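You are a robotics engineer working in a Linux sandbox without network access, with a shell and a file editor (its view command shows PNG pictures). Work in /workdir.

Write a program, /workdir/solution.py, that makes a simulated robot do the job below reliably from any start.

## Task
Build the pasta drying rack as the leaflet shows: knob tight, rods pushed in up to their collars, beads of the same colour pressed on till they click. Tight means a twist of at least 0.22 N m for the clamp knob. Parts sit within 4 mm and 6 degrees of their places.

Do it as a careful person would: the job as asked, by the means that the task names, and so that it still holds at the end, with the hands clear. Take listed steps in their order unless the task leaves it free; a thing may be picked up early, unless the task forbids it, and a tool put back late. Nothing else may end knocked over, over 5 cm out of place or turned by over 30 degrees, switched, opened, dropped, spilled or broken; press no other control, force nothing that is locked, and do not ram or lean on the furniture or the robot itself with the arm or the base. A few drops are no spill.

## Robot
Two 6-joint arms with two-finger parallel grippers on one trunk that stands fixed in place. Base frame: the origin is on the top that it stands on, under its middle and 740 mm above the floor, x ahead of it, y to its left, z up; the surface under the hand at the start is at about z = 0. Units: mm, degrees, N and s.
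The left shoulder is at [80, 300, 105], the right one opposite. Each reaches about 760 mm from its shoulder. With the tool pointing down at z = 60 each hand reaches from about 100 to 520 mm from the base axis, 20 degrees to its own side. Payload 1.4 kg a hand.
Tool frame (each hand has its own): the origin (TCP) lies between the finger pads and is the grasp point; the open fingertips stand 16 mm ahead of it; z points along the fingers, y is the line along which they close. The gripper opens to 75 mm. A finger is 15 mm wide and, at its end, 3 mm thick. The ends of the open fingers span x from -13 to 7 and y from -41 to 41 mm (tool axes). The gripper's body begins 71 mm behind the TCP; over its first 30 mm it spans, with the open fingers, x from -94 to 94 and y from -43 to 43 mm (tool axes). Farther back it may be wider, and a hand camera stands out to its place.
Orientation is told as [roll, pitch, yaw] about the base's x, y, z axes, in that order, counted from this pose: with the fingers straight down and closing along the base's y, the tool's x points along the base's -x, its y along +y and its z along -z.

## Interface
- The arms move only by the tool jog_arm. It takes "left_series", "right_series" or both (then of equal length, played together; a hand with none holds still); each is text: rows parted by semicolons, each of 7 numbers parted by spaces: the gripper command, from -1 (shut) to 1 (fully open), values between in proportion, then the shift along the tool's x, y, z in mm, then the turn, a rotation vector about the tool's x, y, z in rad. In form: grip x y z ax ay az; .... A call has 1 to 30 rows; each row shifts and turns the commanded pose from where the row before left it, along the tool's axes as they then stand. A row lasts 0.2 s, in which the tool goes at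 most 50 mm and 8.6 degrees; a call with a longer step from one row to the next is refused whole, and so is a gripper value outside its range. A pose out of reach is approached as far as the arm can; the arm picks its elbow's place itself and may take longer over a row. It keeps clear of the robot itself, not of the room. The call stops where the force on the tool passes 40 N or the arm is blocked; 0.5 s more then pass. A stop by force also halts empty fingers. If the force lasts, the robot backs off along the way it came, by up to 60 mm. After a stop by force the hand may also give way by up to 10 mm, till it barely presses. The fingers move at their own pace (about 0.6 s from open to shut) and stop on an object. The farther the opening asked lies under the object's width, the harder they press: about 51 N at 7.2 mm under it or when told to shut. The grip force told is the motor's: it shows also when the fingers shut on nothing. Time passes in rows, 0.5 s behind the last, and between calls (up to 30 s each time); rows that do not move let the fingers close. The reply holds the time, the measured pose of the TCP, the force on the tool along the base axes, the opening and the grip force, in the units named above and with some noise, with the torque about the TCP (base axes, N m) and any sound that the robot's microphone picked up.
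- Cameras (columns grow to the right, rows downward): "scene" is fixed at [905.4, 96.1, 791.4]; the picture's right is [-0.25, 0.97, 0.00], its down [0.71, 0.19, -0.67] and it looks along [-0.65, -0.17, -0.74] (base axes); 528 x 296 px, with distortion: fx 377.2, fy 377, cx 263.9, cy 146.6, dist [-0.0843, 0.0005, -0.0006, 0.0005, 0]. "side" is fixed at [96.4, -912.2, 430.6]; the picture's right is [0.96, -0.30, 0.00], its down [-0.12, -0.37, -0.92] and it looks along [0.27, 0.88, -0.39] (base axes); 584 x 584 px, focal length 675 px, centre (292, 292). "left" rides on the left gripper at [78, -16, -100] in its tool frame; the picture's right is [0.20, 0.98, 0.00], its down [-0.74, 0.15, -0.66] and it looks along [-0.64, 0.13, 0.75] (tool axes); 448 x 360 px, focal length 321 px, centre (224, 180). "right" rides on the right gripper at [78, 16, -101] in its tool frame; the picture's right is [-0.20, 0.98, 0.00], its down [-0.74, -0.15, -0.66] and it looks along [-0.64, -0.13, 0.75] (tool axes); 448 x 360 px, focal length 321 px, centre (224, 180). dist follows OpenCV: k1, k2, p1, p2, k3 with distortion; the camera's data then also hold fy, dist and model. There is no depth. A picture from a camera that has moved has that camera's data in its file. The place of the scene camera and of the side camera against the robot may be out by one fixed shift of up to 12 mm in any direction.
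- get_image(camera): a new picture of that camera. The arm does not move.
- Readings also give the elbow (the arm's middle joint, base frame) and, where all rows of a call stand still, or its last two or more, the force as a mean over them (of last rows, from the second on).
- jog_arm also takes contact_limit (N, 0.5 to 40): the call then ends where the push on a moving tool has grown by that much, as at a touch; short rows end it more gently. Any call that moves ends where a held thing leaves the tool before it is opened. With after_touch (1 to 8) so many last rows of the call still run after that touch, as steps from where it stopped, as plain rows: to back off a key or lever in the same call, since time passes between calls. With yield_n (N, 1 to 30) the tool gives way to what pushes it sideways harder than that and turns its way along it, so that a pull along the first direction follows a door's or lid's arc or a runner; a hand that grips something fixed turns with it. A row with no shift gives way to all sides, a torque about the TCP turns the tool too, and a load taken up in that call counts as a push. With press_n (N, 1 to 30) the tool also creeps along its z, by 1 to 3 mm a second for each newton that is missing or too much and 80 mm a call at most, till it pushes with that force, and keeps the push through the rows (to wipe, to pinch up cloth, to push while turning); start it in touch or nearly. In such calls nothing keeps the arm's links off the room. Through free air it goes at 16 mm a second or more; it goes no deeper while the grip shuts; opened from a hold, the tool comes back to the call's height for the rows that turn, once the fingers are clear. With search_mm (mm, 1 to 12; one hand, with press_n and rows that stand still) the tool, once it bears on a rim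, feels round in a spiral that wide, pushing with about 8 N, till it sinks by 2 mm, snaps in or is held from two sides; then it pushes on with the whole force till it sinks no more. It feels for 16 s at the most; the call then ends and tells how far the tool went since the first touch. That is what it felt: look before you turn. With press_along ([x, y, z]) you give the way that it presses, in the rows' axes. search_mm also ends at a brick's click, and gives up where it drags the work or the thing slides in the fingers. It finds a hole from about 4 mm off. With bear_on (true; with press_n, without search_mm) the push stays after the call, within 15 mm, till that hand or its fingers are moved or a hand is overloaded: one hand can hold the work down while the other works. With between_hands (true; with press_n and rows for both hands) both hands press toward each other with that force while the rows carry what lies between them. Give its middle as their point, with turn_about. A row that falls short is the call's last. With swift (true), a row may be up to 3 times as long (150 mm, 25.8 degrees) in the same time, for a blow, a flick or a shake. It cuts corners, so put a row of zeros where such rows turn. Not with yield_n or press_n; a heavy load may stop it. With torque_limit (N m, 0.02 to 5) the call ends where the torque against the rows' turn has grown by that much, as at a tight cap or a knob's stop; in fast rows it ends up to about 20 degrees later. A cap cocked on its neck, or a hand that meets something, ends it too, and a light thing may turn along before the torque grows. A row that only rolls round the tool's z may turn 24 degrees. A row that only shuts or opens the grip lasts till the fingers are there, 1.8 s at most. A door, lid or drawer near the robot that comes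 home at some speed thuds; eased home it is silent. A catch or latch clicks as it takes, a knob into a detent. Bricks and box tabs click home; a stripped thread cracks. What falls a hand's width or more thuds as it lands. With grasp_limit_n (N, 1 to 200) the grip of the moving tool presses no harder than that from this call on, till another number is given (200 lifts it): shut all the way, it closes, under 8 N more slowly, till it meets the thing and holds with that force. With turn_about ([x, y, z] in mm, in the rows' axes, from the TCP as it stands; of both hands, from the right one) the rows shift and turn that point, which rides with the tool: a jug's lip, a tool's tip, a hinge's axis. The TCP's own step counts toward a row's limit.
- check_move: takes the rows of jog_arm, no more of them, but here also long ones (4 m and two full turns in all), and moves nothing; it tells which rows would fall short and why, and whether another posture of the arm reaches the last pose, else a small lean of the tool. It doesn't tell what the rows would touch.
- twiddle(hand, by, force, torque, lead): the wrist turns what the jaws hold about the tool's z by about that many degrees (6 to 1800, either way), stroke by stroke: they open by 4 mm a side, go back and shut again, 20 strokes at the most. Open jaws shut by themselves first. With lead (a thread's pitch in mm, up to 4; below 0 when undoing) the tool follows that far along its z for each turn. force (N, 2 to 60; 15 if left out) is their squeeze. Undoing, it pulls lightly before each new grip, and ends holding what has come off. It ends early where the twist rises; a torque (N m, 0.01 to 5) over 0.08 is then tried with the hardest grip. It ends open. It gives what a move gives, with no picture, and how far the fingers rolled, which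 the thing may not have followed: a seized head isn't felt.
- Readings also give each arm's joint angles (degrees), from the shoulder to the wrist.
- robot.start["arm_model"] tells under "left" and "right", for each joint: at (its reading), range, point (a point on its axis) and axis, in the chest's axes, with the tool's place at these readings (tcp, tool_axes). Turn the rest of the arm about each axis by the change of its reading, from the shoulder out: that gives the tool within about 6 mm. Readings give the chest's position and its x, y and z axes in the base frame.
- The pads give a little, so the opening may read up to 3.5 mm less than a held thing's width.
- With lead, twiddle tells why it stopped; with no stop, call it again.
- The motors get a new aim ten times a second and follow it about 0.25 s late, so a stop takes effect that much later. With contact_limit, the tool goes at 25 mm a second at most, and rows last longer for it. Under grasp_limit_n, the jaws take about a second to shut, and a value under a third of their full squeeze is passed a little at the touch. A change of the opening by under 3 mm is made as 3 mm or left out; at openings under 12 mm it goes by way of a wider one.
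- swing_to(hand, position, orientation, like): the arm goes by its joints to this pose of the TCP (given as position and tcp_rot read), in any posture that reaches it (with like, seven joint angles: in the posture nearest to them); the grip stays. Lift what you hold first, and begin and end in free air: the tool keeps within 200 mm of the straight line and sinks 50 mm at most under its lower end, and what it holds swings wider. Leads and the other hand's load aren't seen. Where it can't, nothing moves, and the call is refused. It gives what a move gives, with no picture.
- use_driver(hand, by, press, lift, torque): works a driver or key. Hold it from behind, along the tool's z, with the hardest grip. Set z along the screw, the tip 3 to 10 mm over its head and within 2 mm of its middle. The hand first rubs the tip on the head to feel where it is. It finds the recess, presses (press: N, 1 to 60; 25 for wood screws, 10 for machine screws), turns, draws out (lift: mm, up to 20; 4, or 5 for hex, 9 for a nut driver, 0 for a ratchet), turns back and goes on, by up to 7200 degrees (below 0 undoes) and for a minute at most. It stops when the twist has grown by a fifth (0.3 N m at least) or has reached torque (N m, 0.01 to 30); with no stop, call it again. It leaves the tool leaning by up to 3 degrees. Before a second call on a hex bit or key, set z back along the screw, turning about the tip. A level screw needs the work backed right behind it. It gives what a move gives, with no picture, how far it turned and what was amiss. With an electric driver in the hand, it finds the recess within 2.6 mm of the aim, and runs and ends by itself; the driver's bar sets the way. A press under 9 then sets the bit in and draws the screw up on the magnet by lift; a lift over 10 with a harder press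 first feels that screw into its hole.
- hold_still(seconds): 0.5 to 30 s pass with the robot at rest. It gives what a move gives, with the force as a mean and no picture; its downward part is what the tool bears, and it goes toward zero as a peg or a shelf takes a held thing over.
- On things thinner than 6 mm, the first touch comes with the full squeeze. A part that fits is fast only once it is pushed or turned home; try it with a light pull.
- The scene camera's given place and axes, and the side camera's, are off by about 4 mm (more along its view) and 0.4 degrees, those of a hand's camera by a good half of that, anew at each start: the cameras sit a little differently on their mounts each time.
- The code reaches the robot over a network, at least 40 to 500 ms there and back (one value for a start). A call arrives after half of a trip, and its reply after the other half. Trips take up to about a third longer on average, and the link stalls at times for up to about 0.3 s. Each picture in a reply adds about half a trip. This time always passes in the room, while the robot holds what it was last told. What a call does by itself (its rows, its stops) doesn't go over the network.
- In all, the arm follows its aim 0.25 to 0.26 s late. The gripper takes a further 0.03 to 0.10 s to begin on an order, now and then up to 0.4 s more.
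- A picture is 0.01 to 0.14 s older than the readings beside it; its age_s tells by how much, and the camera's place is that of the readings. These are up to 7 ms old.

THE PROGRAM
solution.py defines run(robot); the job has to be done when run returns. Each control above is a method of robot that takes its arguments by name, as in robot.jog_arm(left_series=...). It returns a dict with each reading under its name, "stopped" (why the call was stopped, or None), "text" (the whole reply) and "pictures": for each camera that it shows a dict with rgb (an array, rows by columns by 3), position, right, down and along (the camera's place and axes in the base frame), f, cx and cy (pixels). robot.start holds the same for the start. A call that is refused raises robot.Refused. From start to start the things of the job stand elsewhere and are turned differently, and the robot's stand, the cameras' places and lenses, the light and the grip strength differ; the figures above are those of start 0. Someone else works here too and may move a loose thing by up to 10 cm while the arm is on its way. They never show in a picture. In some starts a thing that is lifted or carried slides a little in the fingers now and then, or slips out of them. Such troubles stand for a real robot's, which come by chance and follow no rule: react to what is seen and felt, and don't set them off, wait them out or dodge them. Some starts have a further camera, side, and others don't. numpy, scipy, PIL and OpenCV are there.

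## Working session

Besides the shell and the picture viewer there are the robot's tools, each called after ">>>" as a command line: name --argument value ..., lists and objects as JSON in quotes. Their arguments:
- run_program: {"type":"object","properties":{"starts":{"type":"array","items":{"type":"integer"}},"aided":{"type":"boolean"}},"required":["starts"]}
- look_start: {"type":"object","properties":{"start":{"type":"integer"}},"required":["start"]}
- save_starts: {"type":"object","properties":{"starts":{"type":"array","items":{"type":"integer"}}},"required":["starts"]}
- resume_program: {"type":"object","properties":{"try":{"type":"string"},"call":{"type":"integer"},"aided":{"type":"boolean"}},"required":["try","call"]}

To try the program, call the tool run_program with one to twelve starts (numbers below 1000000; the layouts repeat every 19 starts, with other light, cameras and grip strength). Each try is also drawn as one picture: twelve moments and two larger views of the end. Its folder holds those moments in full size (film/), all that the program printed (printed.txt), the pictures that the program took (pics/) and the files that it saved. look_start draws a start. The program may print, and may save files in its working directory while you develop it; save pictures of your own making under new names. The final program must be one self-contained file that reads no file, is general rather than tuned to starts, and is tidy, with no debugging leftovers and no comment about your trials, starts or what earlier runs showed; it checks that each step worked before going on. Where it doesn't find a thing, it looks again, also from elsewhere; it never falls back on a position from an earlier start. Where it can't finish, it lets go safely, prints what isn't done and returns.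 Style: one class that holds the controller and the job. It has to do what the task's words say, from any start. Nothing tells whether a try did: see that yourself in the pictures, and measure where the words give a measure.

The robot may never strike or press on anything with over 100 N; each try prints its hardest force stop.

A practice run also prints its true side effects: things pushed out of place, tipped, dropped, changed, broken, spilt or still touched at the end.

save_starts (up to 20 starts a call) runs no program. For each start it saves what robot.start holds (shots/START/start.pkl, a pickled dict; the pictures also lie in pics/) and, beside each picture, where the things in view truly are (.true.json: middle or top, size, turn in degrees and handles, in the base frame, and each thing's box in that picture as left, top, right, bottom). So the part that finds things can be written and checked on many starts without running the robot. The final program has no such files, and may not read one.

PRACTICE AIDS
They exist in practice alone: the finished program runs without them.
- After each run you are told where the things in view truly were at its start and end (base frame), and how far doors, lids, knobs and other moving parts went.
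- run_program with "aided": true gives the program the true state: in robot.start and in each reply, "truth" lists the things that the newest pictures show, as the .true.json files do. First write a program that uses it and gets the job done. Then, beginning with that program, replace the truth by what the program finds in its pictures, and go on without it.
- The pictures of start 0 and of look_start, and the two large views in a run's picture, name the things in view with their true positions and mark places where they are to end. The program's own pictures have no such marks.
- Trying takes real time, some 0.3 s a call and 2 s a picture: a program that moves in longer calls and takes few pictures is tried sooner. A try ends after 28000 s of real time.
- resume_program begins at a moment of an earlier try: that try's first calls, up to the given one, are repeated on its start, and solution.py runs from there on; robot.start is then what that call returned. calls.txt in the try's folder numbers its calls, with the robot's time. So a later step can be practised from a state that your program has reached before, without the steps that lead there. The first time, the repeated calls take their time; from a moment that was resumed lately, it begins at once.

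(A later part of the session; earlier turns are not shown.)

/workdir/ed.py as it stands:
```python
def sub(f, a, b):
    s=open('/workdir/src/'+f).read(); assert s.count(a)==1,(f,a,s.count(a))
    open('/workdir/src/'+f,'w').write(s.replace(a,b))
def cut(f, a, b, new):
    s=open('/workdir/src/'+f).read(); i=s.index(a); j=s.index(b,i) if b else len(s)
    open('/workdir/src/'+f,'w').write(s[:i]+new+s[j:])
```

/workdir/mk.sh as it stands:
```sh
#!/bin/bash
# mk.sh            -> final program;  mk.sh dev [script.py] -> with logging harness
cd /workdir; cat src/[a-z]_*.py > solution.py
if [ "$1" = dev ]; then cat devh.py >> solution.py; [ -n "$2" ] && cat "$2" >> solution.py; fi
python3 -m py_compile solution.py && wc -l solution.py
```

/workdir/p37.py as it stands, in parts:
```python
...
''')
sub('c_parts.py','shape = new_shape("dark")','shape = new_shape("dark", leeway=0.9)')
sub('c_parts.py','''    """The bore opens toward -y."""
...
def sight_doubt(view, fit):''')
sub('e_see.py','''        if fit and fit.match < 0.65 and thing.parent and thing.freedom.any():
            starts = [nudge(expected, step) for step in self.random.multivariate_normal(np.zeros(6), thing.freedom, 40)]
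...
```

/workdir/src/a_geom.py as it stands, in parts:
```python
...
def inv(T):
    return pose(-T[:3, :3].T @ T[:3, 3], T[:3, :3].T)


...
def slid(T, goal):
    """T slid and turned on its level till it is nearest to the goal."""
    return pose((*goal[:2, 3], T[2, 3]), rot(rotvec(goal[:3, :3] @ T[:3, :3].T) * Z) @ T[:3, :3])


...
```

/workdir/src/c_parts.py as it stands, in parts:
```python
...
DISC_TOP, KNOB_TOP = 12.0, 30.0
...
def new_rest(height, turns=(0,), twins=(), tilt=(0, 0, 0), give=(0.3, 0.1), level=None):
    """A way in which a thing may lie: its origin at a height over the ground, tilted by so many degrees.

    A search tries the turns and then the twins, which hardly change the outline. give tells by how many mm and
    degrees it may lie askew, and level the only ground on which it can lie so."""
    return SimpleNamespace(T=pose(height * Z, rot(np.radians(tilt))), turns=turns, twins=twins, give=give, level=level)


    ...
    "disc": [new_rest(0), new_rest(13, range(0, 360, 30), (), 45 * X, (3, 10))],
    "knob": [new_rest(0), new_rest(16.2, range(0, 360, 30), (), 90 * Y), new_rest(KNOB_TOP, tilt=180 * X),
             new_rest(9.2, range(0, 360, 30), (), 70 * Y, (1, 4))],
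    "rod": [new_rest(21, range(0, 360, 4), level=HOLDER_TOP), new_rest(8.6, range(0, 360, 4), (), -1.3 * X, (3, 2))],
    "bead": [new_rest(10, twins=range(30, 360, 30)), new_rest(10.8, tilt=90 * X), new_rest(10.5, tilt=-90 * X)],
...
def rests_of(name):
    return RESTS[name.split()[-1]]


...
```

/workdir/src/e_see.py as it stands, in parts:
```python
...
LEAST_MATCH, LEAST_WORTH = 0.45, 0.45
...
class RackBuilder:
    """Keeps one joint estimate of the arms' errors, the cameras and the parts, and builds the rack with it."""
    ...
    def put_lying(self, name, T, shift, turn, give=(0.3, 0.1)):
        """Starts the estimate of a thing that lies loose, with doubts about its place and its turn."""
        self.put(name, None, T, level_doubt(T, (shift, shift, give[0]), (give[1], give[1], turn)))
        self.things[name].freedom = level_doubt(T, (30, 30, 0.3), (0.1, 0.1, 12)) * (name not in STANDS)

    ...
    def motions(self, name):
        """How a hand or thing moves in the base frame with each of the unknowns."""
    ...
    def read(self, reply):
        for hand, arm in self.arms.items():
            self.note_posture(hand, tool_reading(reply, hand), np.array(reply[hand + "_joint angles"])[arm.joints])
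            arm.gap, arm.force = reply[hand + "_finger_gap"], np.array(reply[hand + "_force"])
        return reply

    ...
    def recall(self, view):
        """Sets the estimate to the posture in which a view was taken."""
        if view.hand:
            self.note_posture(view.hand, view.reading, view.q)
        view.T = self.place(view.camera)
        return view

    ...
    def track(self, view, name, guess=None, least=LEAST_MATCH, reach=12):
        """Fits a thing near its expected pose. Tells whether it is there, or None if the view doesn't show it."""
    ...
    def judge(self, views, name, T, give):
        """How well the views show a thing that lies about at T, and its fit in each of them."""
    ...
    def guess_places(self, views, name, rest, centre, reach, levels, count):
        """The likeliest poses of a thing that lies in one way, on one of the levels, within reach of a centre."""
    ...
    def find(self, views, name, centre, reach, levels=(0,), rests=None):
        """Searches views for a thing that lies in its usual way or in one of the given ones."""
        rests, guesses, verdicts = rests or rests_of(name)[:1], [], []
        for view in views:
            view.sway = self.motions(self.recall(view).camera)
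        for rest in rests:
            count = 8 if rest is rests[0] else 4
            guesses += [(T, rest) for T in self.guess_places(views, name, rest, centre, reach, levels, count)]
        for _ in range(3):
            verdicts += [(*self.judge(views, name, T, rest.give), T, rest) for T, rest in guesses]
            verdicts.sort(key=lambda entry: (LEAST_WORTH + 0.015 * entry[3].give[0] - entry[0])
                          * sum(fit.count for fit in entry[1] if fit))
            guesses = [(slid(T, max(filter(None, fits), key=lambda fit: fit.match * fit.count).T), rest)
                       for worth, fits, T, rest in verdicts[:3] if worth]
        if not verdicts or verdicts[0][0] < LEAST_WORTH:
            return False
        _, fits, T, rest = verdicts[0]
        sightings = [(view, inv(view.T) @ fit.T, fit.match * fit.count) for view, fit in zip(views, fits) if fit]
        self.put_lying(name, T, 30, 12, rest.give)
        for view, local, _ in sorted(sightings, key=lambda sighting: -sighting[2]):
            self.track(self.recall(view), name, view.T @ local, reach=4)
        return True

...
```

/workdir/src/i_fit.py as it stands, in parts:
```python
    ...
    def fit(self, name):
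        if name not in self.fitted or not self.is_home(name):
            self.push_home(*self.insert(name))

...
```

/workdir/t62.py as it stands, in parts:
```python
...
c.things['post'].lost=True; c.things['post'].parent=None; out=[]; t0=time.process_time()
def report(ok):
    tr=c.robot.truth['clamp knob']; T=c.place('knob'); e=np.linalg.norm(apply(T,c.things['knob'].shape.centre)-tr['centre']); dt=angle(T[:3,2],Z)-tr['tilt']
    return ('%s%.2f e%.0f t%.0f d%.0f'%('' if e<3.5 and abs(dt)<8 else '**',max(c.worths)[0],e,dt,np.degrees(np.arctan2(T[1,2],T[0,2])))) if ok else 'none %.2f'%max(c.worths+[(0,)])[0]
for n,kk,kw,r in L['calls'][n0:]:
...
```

View /workdir/v/a.png

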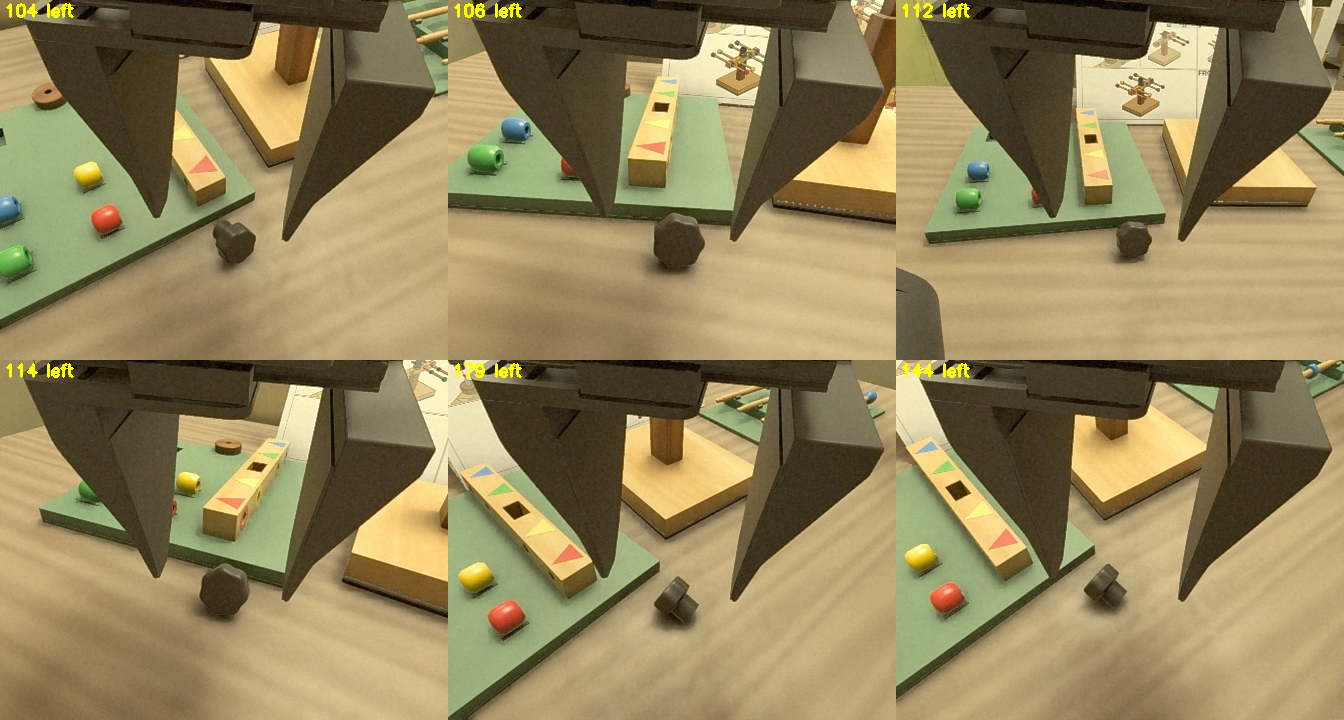

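```bash
cd /workdir; python3 - <<'E'
from ed import *
sub('c_parts.py','''    "knob": [new_rest(0), new_rest(16.2, range(0, 360, 30), (), 90 * Y), new_rest(KNOB_TOP, tilt=180 * X),
             new_rest(9.2, range(0, 360, 30), (), 70 * Y, (1, 4))],
''','''    "knob": [new_rest(0), new_rest(17, range(0, 360, 30), range(30, 360, 30), 93 * Y, (0.5, 3)),
             new_rest(KNOB_TOP, tilt=180 * X), new_rest(9.2, range(0, 360, 30), range(30, 360, 30), 68 * Y, (1, 4))],
''')
E
cat > v1.py <<'E'
def find(self, views, name, centre, reach, levels=(0,), rests=None):
        rests, guesses, verdicts = rests or rests_of(name)[:1], [], []
        for view in views:
            view.sway = self.motions(self.recall(view).camera)
        for rest in rests:
            count = 8 if rest is rests[0] else 4
            guesses += [(T, rest) for T in self.guess_places(views, name, rest, centre, reach, levels, count)]
        for _ in range(3):
            verdicts += [(*self.judge(views, name, T, rest.give), T, rest) for T, rest in guesses]
            verdicts.sort(key=lambda entry: (LEAST_WORTH + 0.015 * entry[3].give[0] - entry[0])
                          * sum(fit.count for fit in entry[1] if fit))
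            guesses = [(slid(T, max(filter(None, fits), key=lambda fit: fit.match * fit.count).T), rest)
                       for worth, fits, T, rest in verdicts[:TOP[_]] if worth]
        if not verdicts or verdicts[0][0] < LEAST_WORTH:
            return False
        _, fits, T, rest = verdicts[0]
        sightings = [(view, inv(view.T) @ fit.T, fit.match * fit.count) for view, fit in zip(views, fits) if fit]
        self.put_lying(name, T, 30, 12, rest.give)
        for view, local, _ in sorted(sightings, key=lambda sighting: -sighting[2]):
            self.track(self.recall(view), name, view.T @ local, reach=4)
        return True
RackBuilder.find=find
E
cat > b62.sh <<'E'
(for s in 101 100; do python3 t62.py 39 $s; done > v/a1.txt 2>&1 & for s in 104 123; do python3 t62.py 39 $s; done > v/a2.txt 2>&1; wait); cat v/a1.txt v/a2.txt | grep -v '^$' | tr '\n' ';' | sed 's/cpu \([0-9]*\);/cpu \1\n/g'
E
X= bash b62.sh;  X='g=Dev.attempt.__globals__; g["TOP"]=(20,6,3); exec(open("v1.py").read(),g)' bash b62.sh
```

```text
 81 0.63 e2 t0 d-4 | 83 0.63 e1 t0 d90 ; 104 0.70 e2 t-1 d-171 | 106 **0.46 e7 t24 d-148 ; 112 **0.57 e4 t2 d158 | 114 **0.49 e9 t-67 d47 ; 122 0.71 e1 t-1 d-171 | 124 0.68 e1 t-1 d-171 ; 144 0.74 e1 t2 d14 | 146 0.69 e1 t1 d14 ; 155 0.74 e1 t1 d15 | 157 0.68 e1 t1 d14 ; 163 0.70 e1 t2 d15 | 165 0.69 e1 t2 d15 ; 167 0.73 e1 t-0 d15 | 169 0.71 e1 t0 d15 ; 171 0.75 e0 t-0 d15 | 173 0.73 e1 t0 d15 ; 179 **0.56 e6 t3 d16 | 181 0.69 e2 t2 d14 ; 187 0.73 e1 t0 d15 | 189 0.70 e1 t0 d14 ; 197 0.75 e2 t0 d14 | 199 0.75 e2 t0 d14 ; 218 0.81 e3 t-2 d116 | 220 0.74 e2 t-0 d119 ;cpu 103
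 81 0.62 e3 t-0 d138 ; 83 0.67 e3 t-1 d139 ; 85 0.59 e2 t-3 d139 | 87 0.62 e2 t-2 d138 ; 107 0.72 e2 t0 d59 | 109 0.71 e1 t-2 d58 ; 128 0.79 e1 t-1 d-33 | 130 0.78 e1 t-0 d-31 ; 149 0.66 e2 t0 d31 | 151 0.70 e2 t-1 d30 ;cpu 37
Traceback (most recent call last):;  File "/workdir/t62.py", line 25, in <module>;    views=[v]; ok=c.search_at(views,'knob',P+(10,10,0),150); where=c.place('knob')[:3,3] if ok else P; print('\n',n,report(ok),end=' ',flush=True);                                                                                                                    ~~~~~~^^^^;  File "/workdir/t62.py", line 15, in report;    tr=c.robot.truth['clamp knob']; T=c.place('knob'); e=np.linalg.norm(apply(T,c.things['knob'].shape.centre)-tr['centre']); dt=angle(T[:3,2],Z)-tr['tilt'];                                      ~~~~~~~^^^^^^^^;  File "src", line 985, in place;ValueError: matmul: Input operand 1 does not have enough dimensions (has 0, gufunc core with signature (n?,k),(k,m?)->(n?,m?) requires 1); 61 **0.56 e11 t-113 d158 ; 63 none 0.15 ; 65 none 0.20 ; 67 **0.71 e3 t-86 d-166 | 69 0.80 e2 t-0 d-27 ; 89 0.81 e2 t-0 d53 | 91 0.79 e2 t0 d53 ; 110 0.82 e2 t-4 d164 | 112 0.79 e1 t-2 d165 ; 149 0.78 e1 t1 d29 | 151 0.78 e1 t1 d29 ; 170 0.78 e2 t-1 d118 | 172 0.75 e2 t-0 d119 ;cpu 42
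Traceback (most recent call last):;  File "/workdir/t62.py", line 25, in <module>;    views=[v]; ok=c.search_at(views,'knob',P+(10,10,0),150); where=c.place('knob')[:3,3] if ok else P; print('\n',n,report(ok),end=' ',flush=True);                                                                                                                    ~~~~~~^^^^;  File "/workdir/t62.py", line 15, in report;    tr=c.robot.truth['clamp knob']; T=c.place('knob'); e=np.linalg.norm(apply(T,c.things['knob'].shape.centre)-tr['centre']); dt=angle(T[:3,2],Z)-tr['tilt'];                                      ~~~~~~~^^^^^^^^;  File "src", line 985, in place;ValueError: matmul: Input operand 1 does not have enough dimensions (has 0, gufunc core with signature (n?,k),(k,m?)->(n?,m?) requires 1); 61 **0.56 e11 t-113 d158 ; 63 none 0.15 ; 65 none 0.20 ; 67 **0.71 e3 t-86 d-166 | 69 0.80 e2 t-0 d-27 ; 89 0.81 e2 t-0 d53 | 91 0.79 e2 t0 d53 ; 110 0.82 e2 t-4 d164 | 112 0.79 e2 t-3 d165 ; 149 0.78 e2 t1 d29 | 151 0.78 e2 t1 d29 ; 170 0.79 e2 t-1 d118 | 172 0.75 e1 t-0 d119 ;cpu 45
```

```bash
cd /workdir; python3 - <<'E'
from ed import *
sub('e_see.py','''        for _ in range(3):
            verdicts +=''','''        for count in (20, 6, 0):
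            verdicts +=''')
sub('e_see.py','verdicts[:3] if worth]','verdicts[:count] if worth]')
s=open('t62.py').read().replace("def report(ok):\n","def report(ok):\n    if not ok: return 'none %.2f'%max(c.worths+[(0,)])[0]\n"); open('t62.py','w').write(s)
E
python3 t62.py 39 104 | tr '\n' ';' & python3 sbench.py make; wait; ls sb | wc -l; ls sb | tr '\n' ' '; cat sbf.py
```

```text
; 61 none 0.35 ; 63 none 0.37 ; 65 none 0.40 ; 67 **0.61 e8 t-87 d-167 | 69 0.74 e2 t-0 d40 ; 75 0.75 e1 t-0 d40 | 77 0.67 e1 t-0 d56 ; 99 **0.56 e6 t23 d37 | 101 0.75 e1 t1 d46 ; 107 0.80 e1 t2 d44 | 109 0.77 e2 t2 d45 ; 115 0.73 e1 t-1 d45 | 117 0.76 e1 t0 d45 ; 138 0.81 e1 t-1 d-0 | 140 0.80 e2 t-0 d0 ; 177 0.73 e1 t-1 d137 | 179 0.75 e2 t-1 d136 ; 200 0.82 e0 t0 d74 | 202 0.79 e0 t-0 d74 ; 221 0.81 e1 t-3 d-151 | 223 0.78 e1 t-3 d-151 ;cpu 76;41
030_start5.pkl 031_start20.pkl 031_start29.pkl 031_start38.pkl 031_start47.pkl 033_start24.pkl 033_start28.pkl 033_start33.pkl 033_start41.pkl 035_start21.pkl 035_start25.pkl 035_start26.pkl 035_start30.pkl 035_start35.pkl 035_start39.pkl 035_start57.pkl 035_start60.pkl 036_start76.pkl 036_start78.pkl 036_start79.pkl 036_start83.pkl 036_start84.pkl 036_start85.pkl 036_start90.pkl 036_start92.pkl 037_start100.pkl 037_start101.pkl 037_start102.pkl 037_start103.pkl 037_start104.pkl 037_start105.pkl 037_start106.pkl 037_start107.pkl 037_start108.pkl 037_start109.pkl 037_start110.pkl 037_start111.pkl 039_start100.pkl 039_start101.pkl 039_start104.pkl 039_start123.pkl import sys,re
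for l in sys.stdin:
    p=l.split(' | '); o=[p[0]]
    for q in p[1:]:
        m=re.search(r'\[(.*)\] (.*)',q)
        if not m or max(abs(int(x)) for x in m[1].split())>4 or (abs(float(m[2]))>4 and 'rod' not in q and 'bead' not in q): o.append(q.strip())
    print(' | '.join(o))
```

```bash
cd /workdir; (N=2 P=0 python3 sbench.py run > v/s0.txt 2>&1 & N=2 P=1 python3 sbench.py run > v/s1.txt 2>&1; wait); cat v/s0.txt v/s1.txt | sort | python3 sbf.py | cut -c1-200
```

```text
Still running in the background as job /tmp/bash_jobs.1000/a55835a7a596 (pid 14845).
```

```bash
cd /workdir; cat /tmp/bash_jobs.1000/a55835a7a596/stdout
```

```text
030_start5  31s base [0 0 0] 0
031_start20  31s base [1 1 0] -0
031_start29  30s base [0 0 0] -1
031_start38  32s base [ 0 -1  0] -0
031_start47  34s base [-1  1  0] -0 | knob MISSING
033_start24  34s base [0 1 0] 0
033_start28  35s base [-1  0  0] -0 | knob MISSING
033_start33  35s base [-3  2  0] 0 | disc [-16   2   0] -0
033_start41  34s base [0 1 0] -1
035_start21  33s base [ 0 -1  0] 1
035_start25  34s base [ 3 -1  0] 0 | leaflet [ 6 -3  0] 0
035_start26  34s base [ 0 -1  0] -0
035_start30  35s base [-1 -2  0] 0
035_start35  34s base [-1  1  0] -0
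035_start39  34s base [3 1 0] 0 | leaflet [5 2 0] -0
035_start57  33s base [-1  0  0] -0
035_start60  32s base [0 1 0] -1
036_start76  31s base [ 1 -1  0] 0 | leaflet [ 4 -9  0] 0
036_start78  33s base [-3 -1  0] 0
036_start79  33s base [0 1 0] -0
036_start83  32s base [0 0 0] -0
036_start84  31s base [-2 -1  0] -0 | tray [-5  0  0] -0
036_start85  32s base [-1  1  0] -0 | knob MISSING
036_start90  33s base [0 0 0] 1 | disc [-13   0   0] -0
036_start92  36s base [-1  3  0] -0
037_start100  35s 

037_start101  32s 

037_start102  32s 

037_start103  39s 

037_start104  35s 

037_start105  33s 

037_start106  33s 

037_start107  32s 

037_start108  33s 

037_start109  34s 

037_start110  33s 

037_start111  31s 

039_start100  33s base [1 2 0] 0
039_start101  30s base [1 0 0] -0 | leaflet [ 6 -5  0] 1
039_start104  30s base [-1  0  0] -0 | knob MISSING
039_start123  29s base [-1  0  0] 0 | knob MISSING
```

```bash
cd /workdir; diff -r src_bak38 src; awk 'length>120' src/*.py; ./mk.sh dev; tail -3 solution.py
```

```text
diff -r src_bak38/c_parts.py src/c_parts.py
160,161c160,161
<     "knob": [new_rest(0), new_rest(16.2, range(0, 360, 30), (), 90 * Y), new_rest(KNOB_TOP, tilt=180 * X),
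<              new_rest(9.2, range(0, 360, 30), (), 70 * Y, (1, 4))],
---
>     "knob": [new_rest(0), new_rest(17, range(0, 360, 30), range(30, 360, 30), 93 * Y, (0.5, 3)),
>              new_rest(KNOB_TOP, tilt=180 * X), new_rest(9.2, range(0, 360, 30), range(30, 360, 30), 68 * Y, (1, 4))],
222c222,223
<                      + grips((0, 0, 23), [0], (0, 15, 70), 8), lays=(0, 1), tilts=(0, -20, 20)),
---
>                      + grips((0, 0, 23), [0], (0, 15, 70, 90, 110, -70, -90, -110), 8),
>                      lays=(0, 1), tilts=(0, -20, 20)),
diff -r src_bak38/e_see.py src/e_see.py
293c293
<         for _ in range(3):
---
>         for count in (20, 6, 0):
298c298
<                        for worth, fits, T, rest in verdicts[:3] if worth]
---
>                        for worth, fits, T, rest in verdicts[:count] if worth]
diff -r src_bak38/h_hands.py src/h_hands.py
81c81,83
<         """Lays a part down so that it can then be taken by one of the given pairs of a hand and a grasp."""
---
>         """Lays a part down so that it can then be taken by one of the given pairs of a hand and a grasp.
> 
>         One that no hand can take even in tight postures has to be looked for anew."""
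82a85
>         self.things[name].lost |= not takes and self.guard == min(SELF_GUARDS)
2422 solution.py
    if not condition: say('!!! FAIL', complaint)
    _need(condition, complaint)
def script(c): c.build()
```

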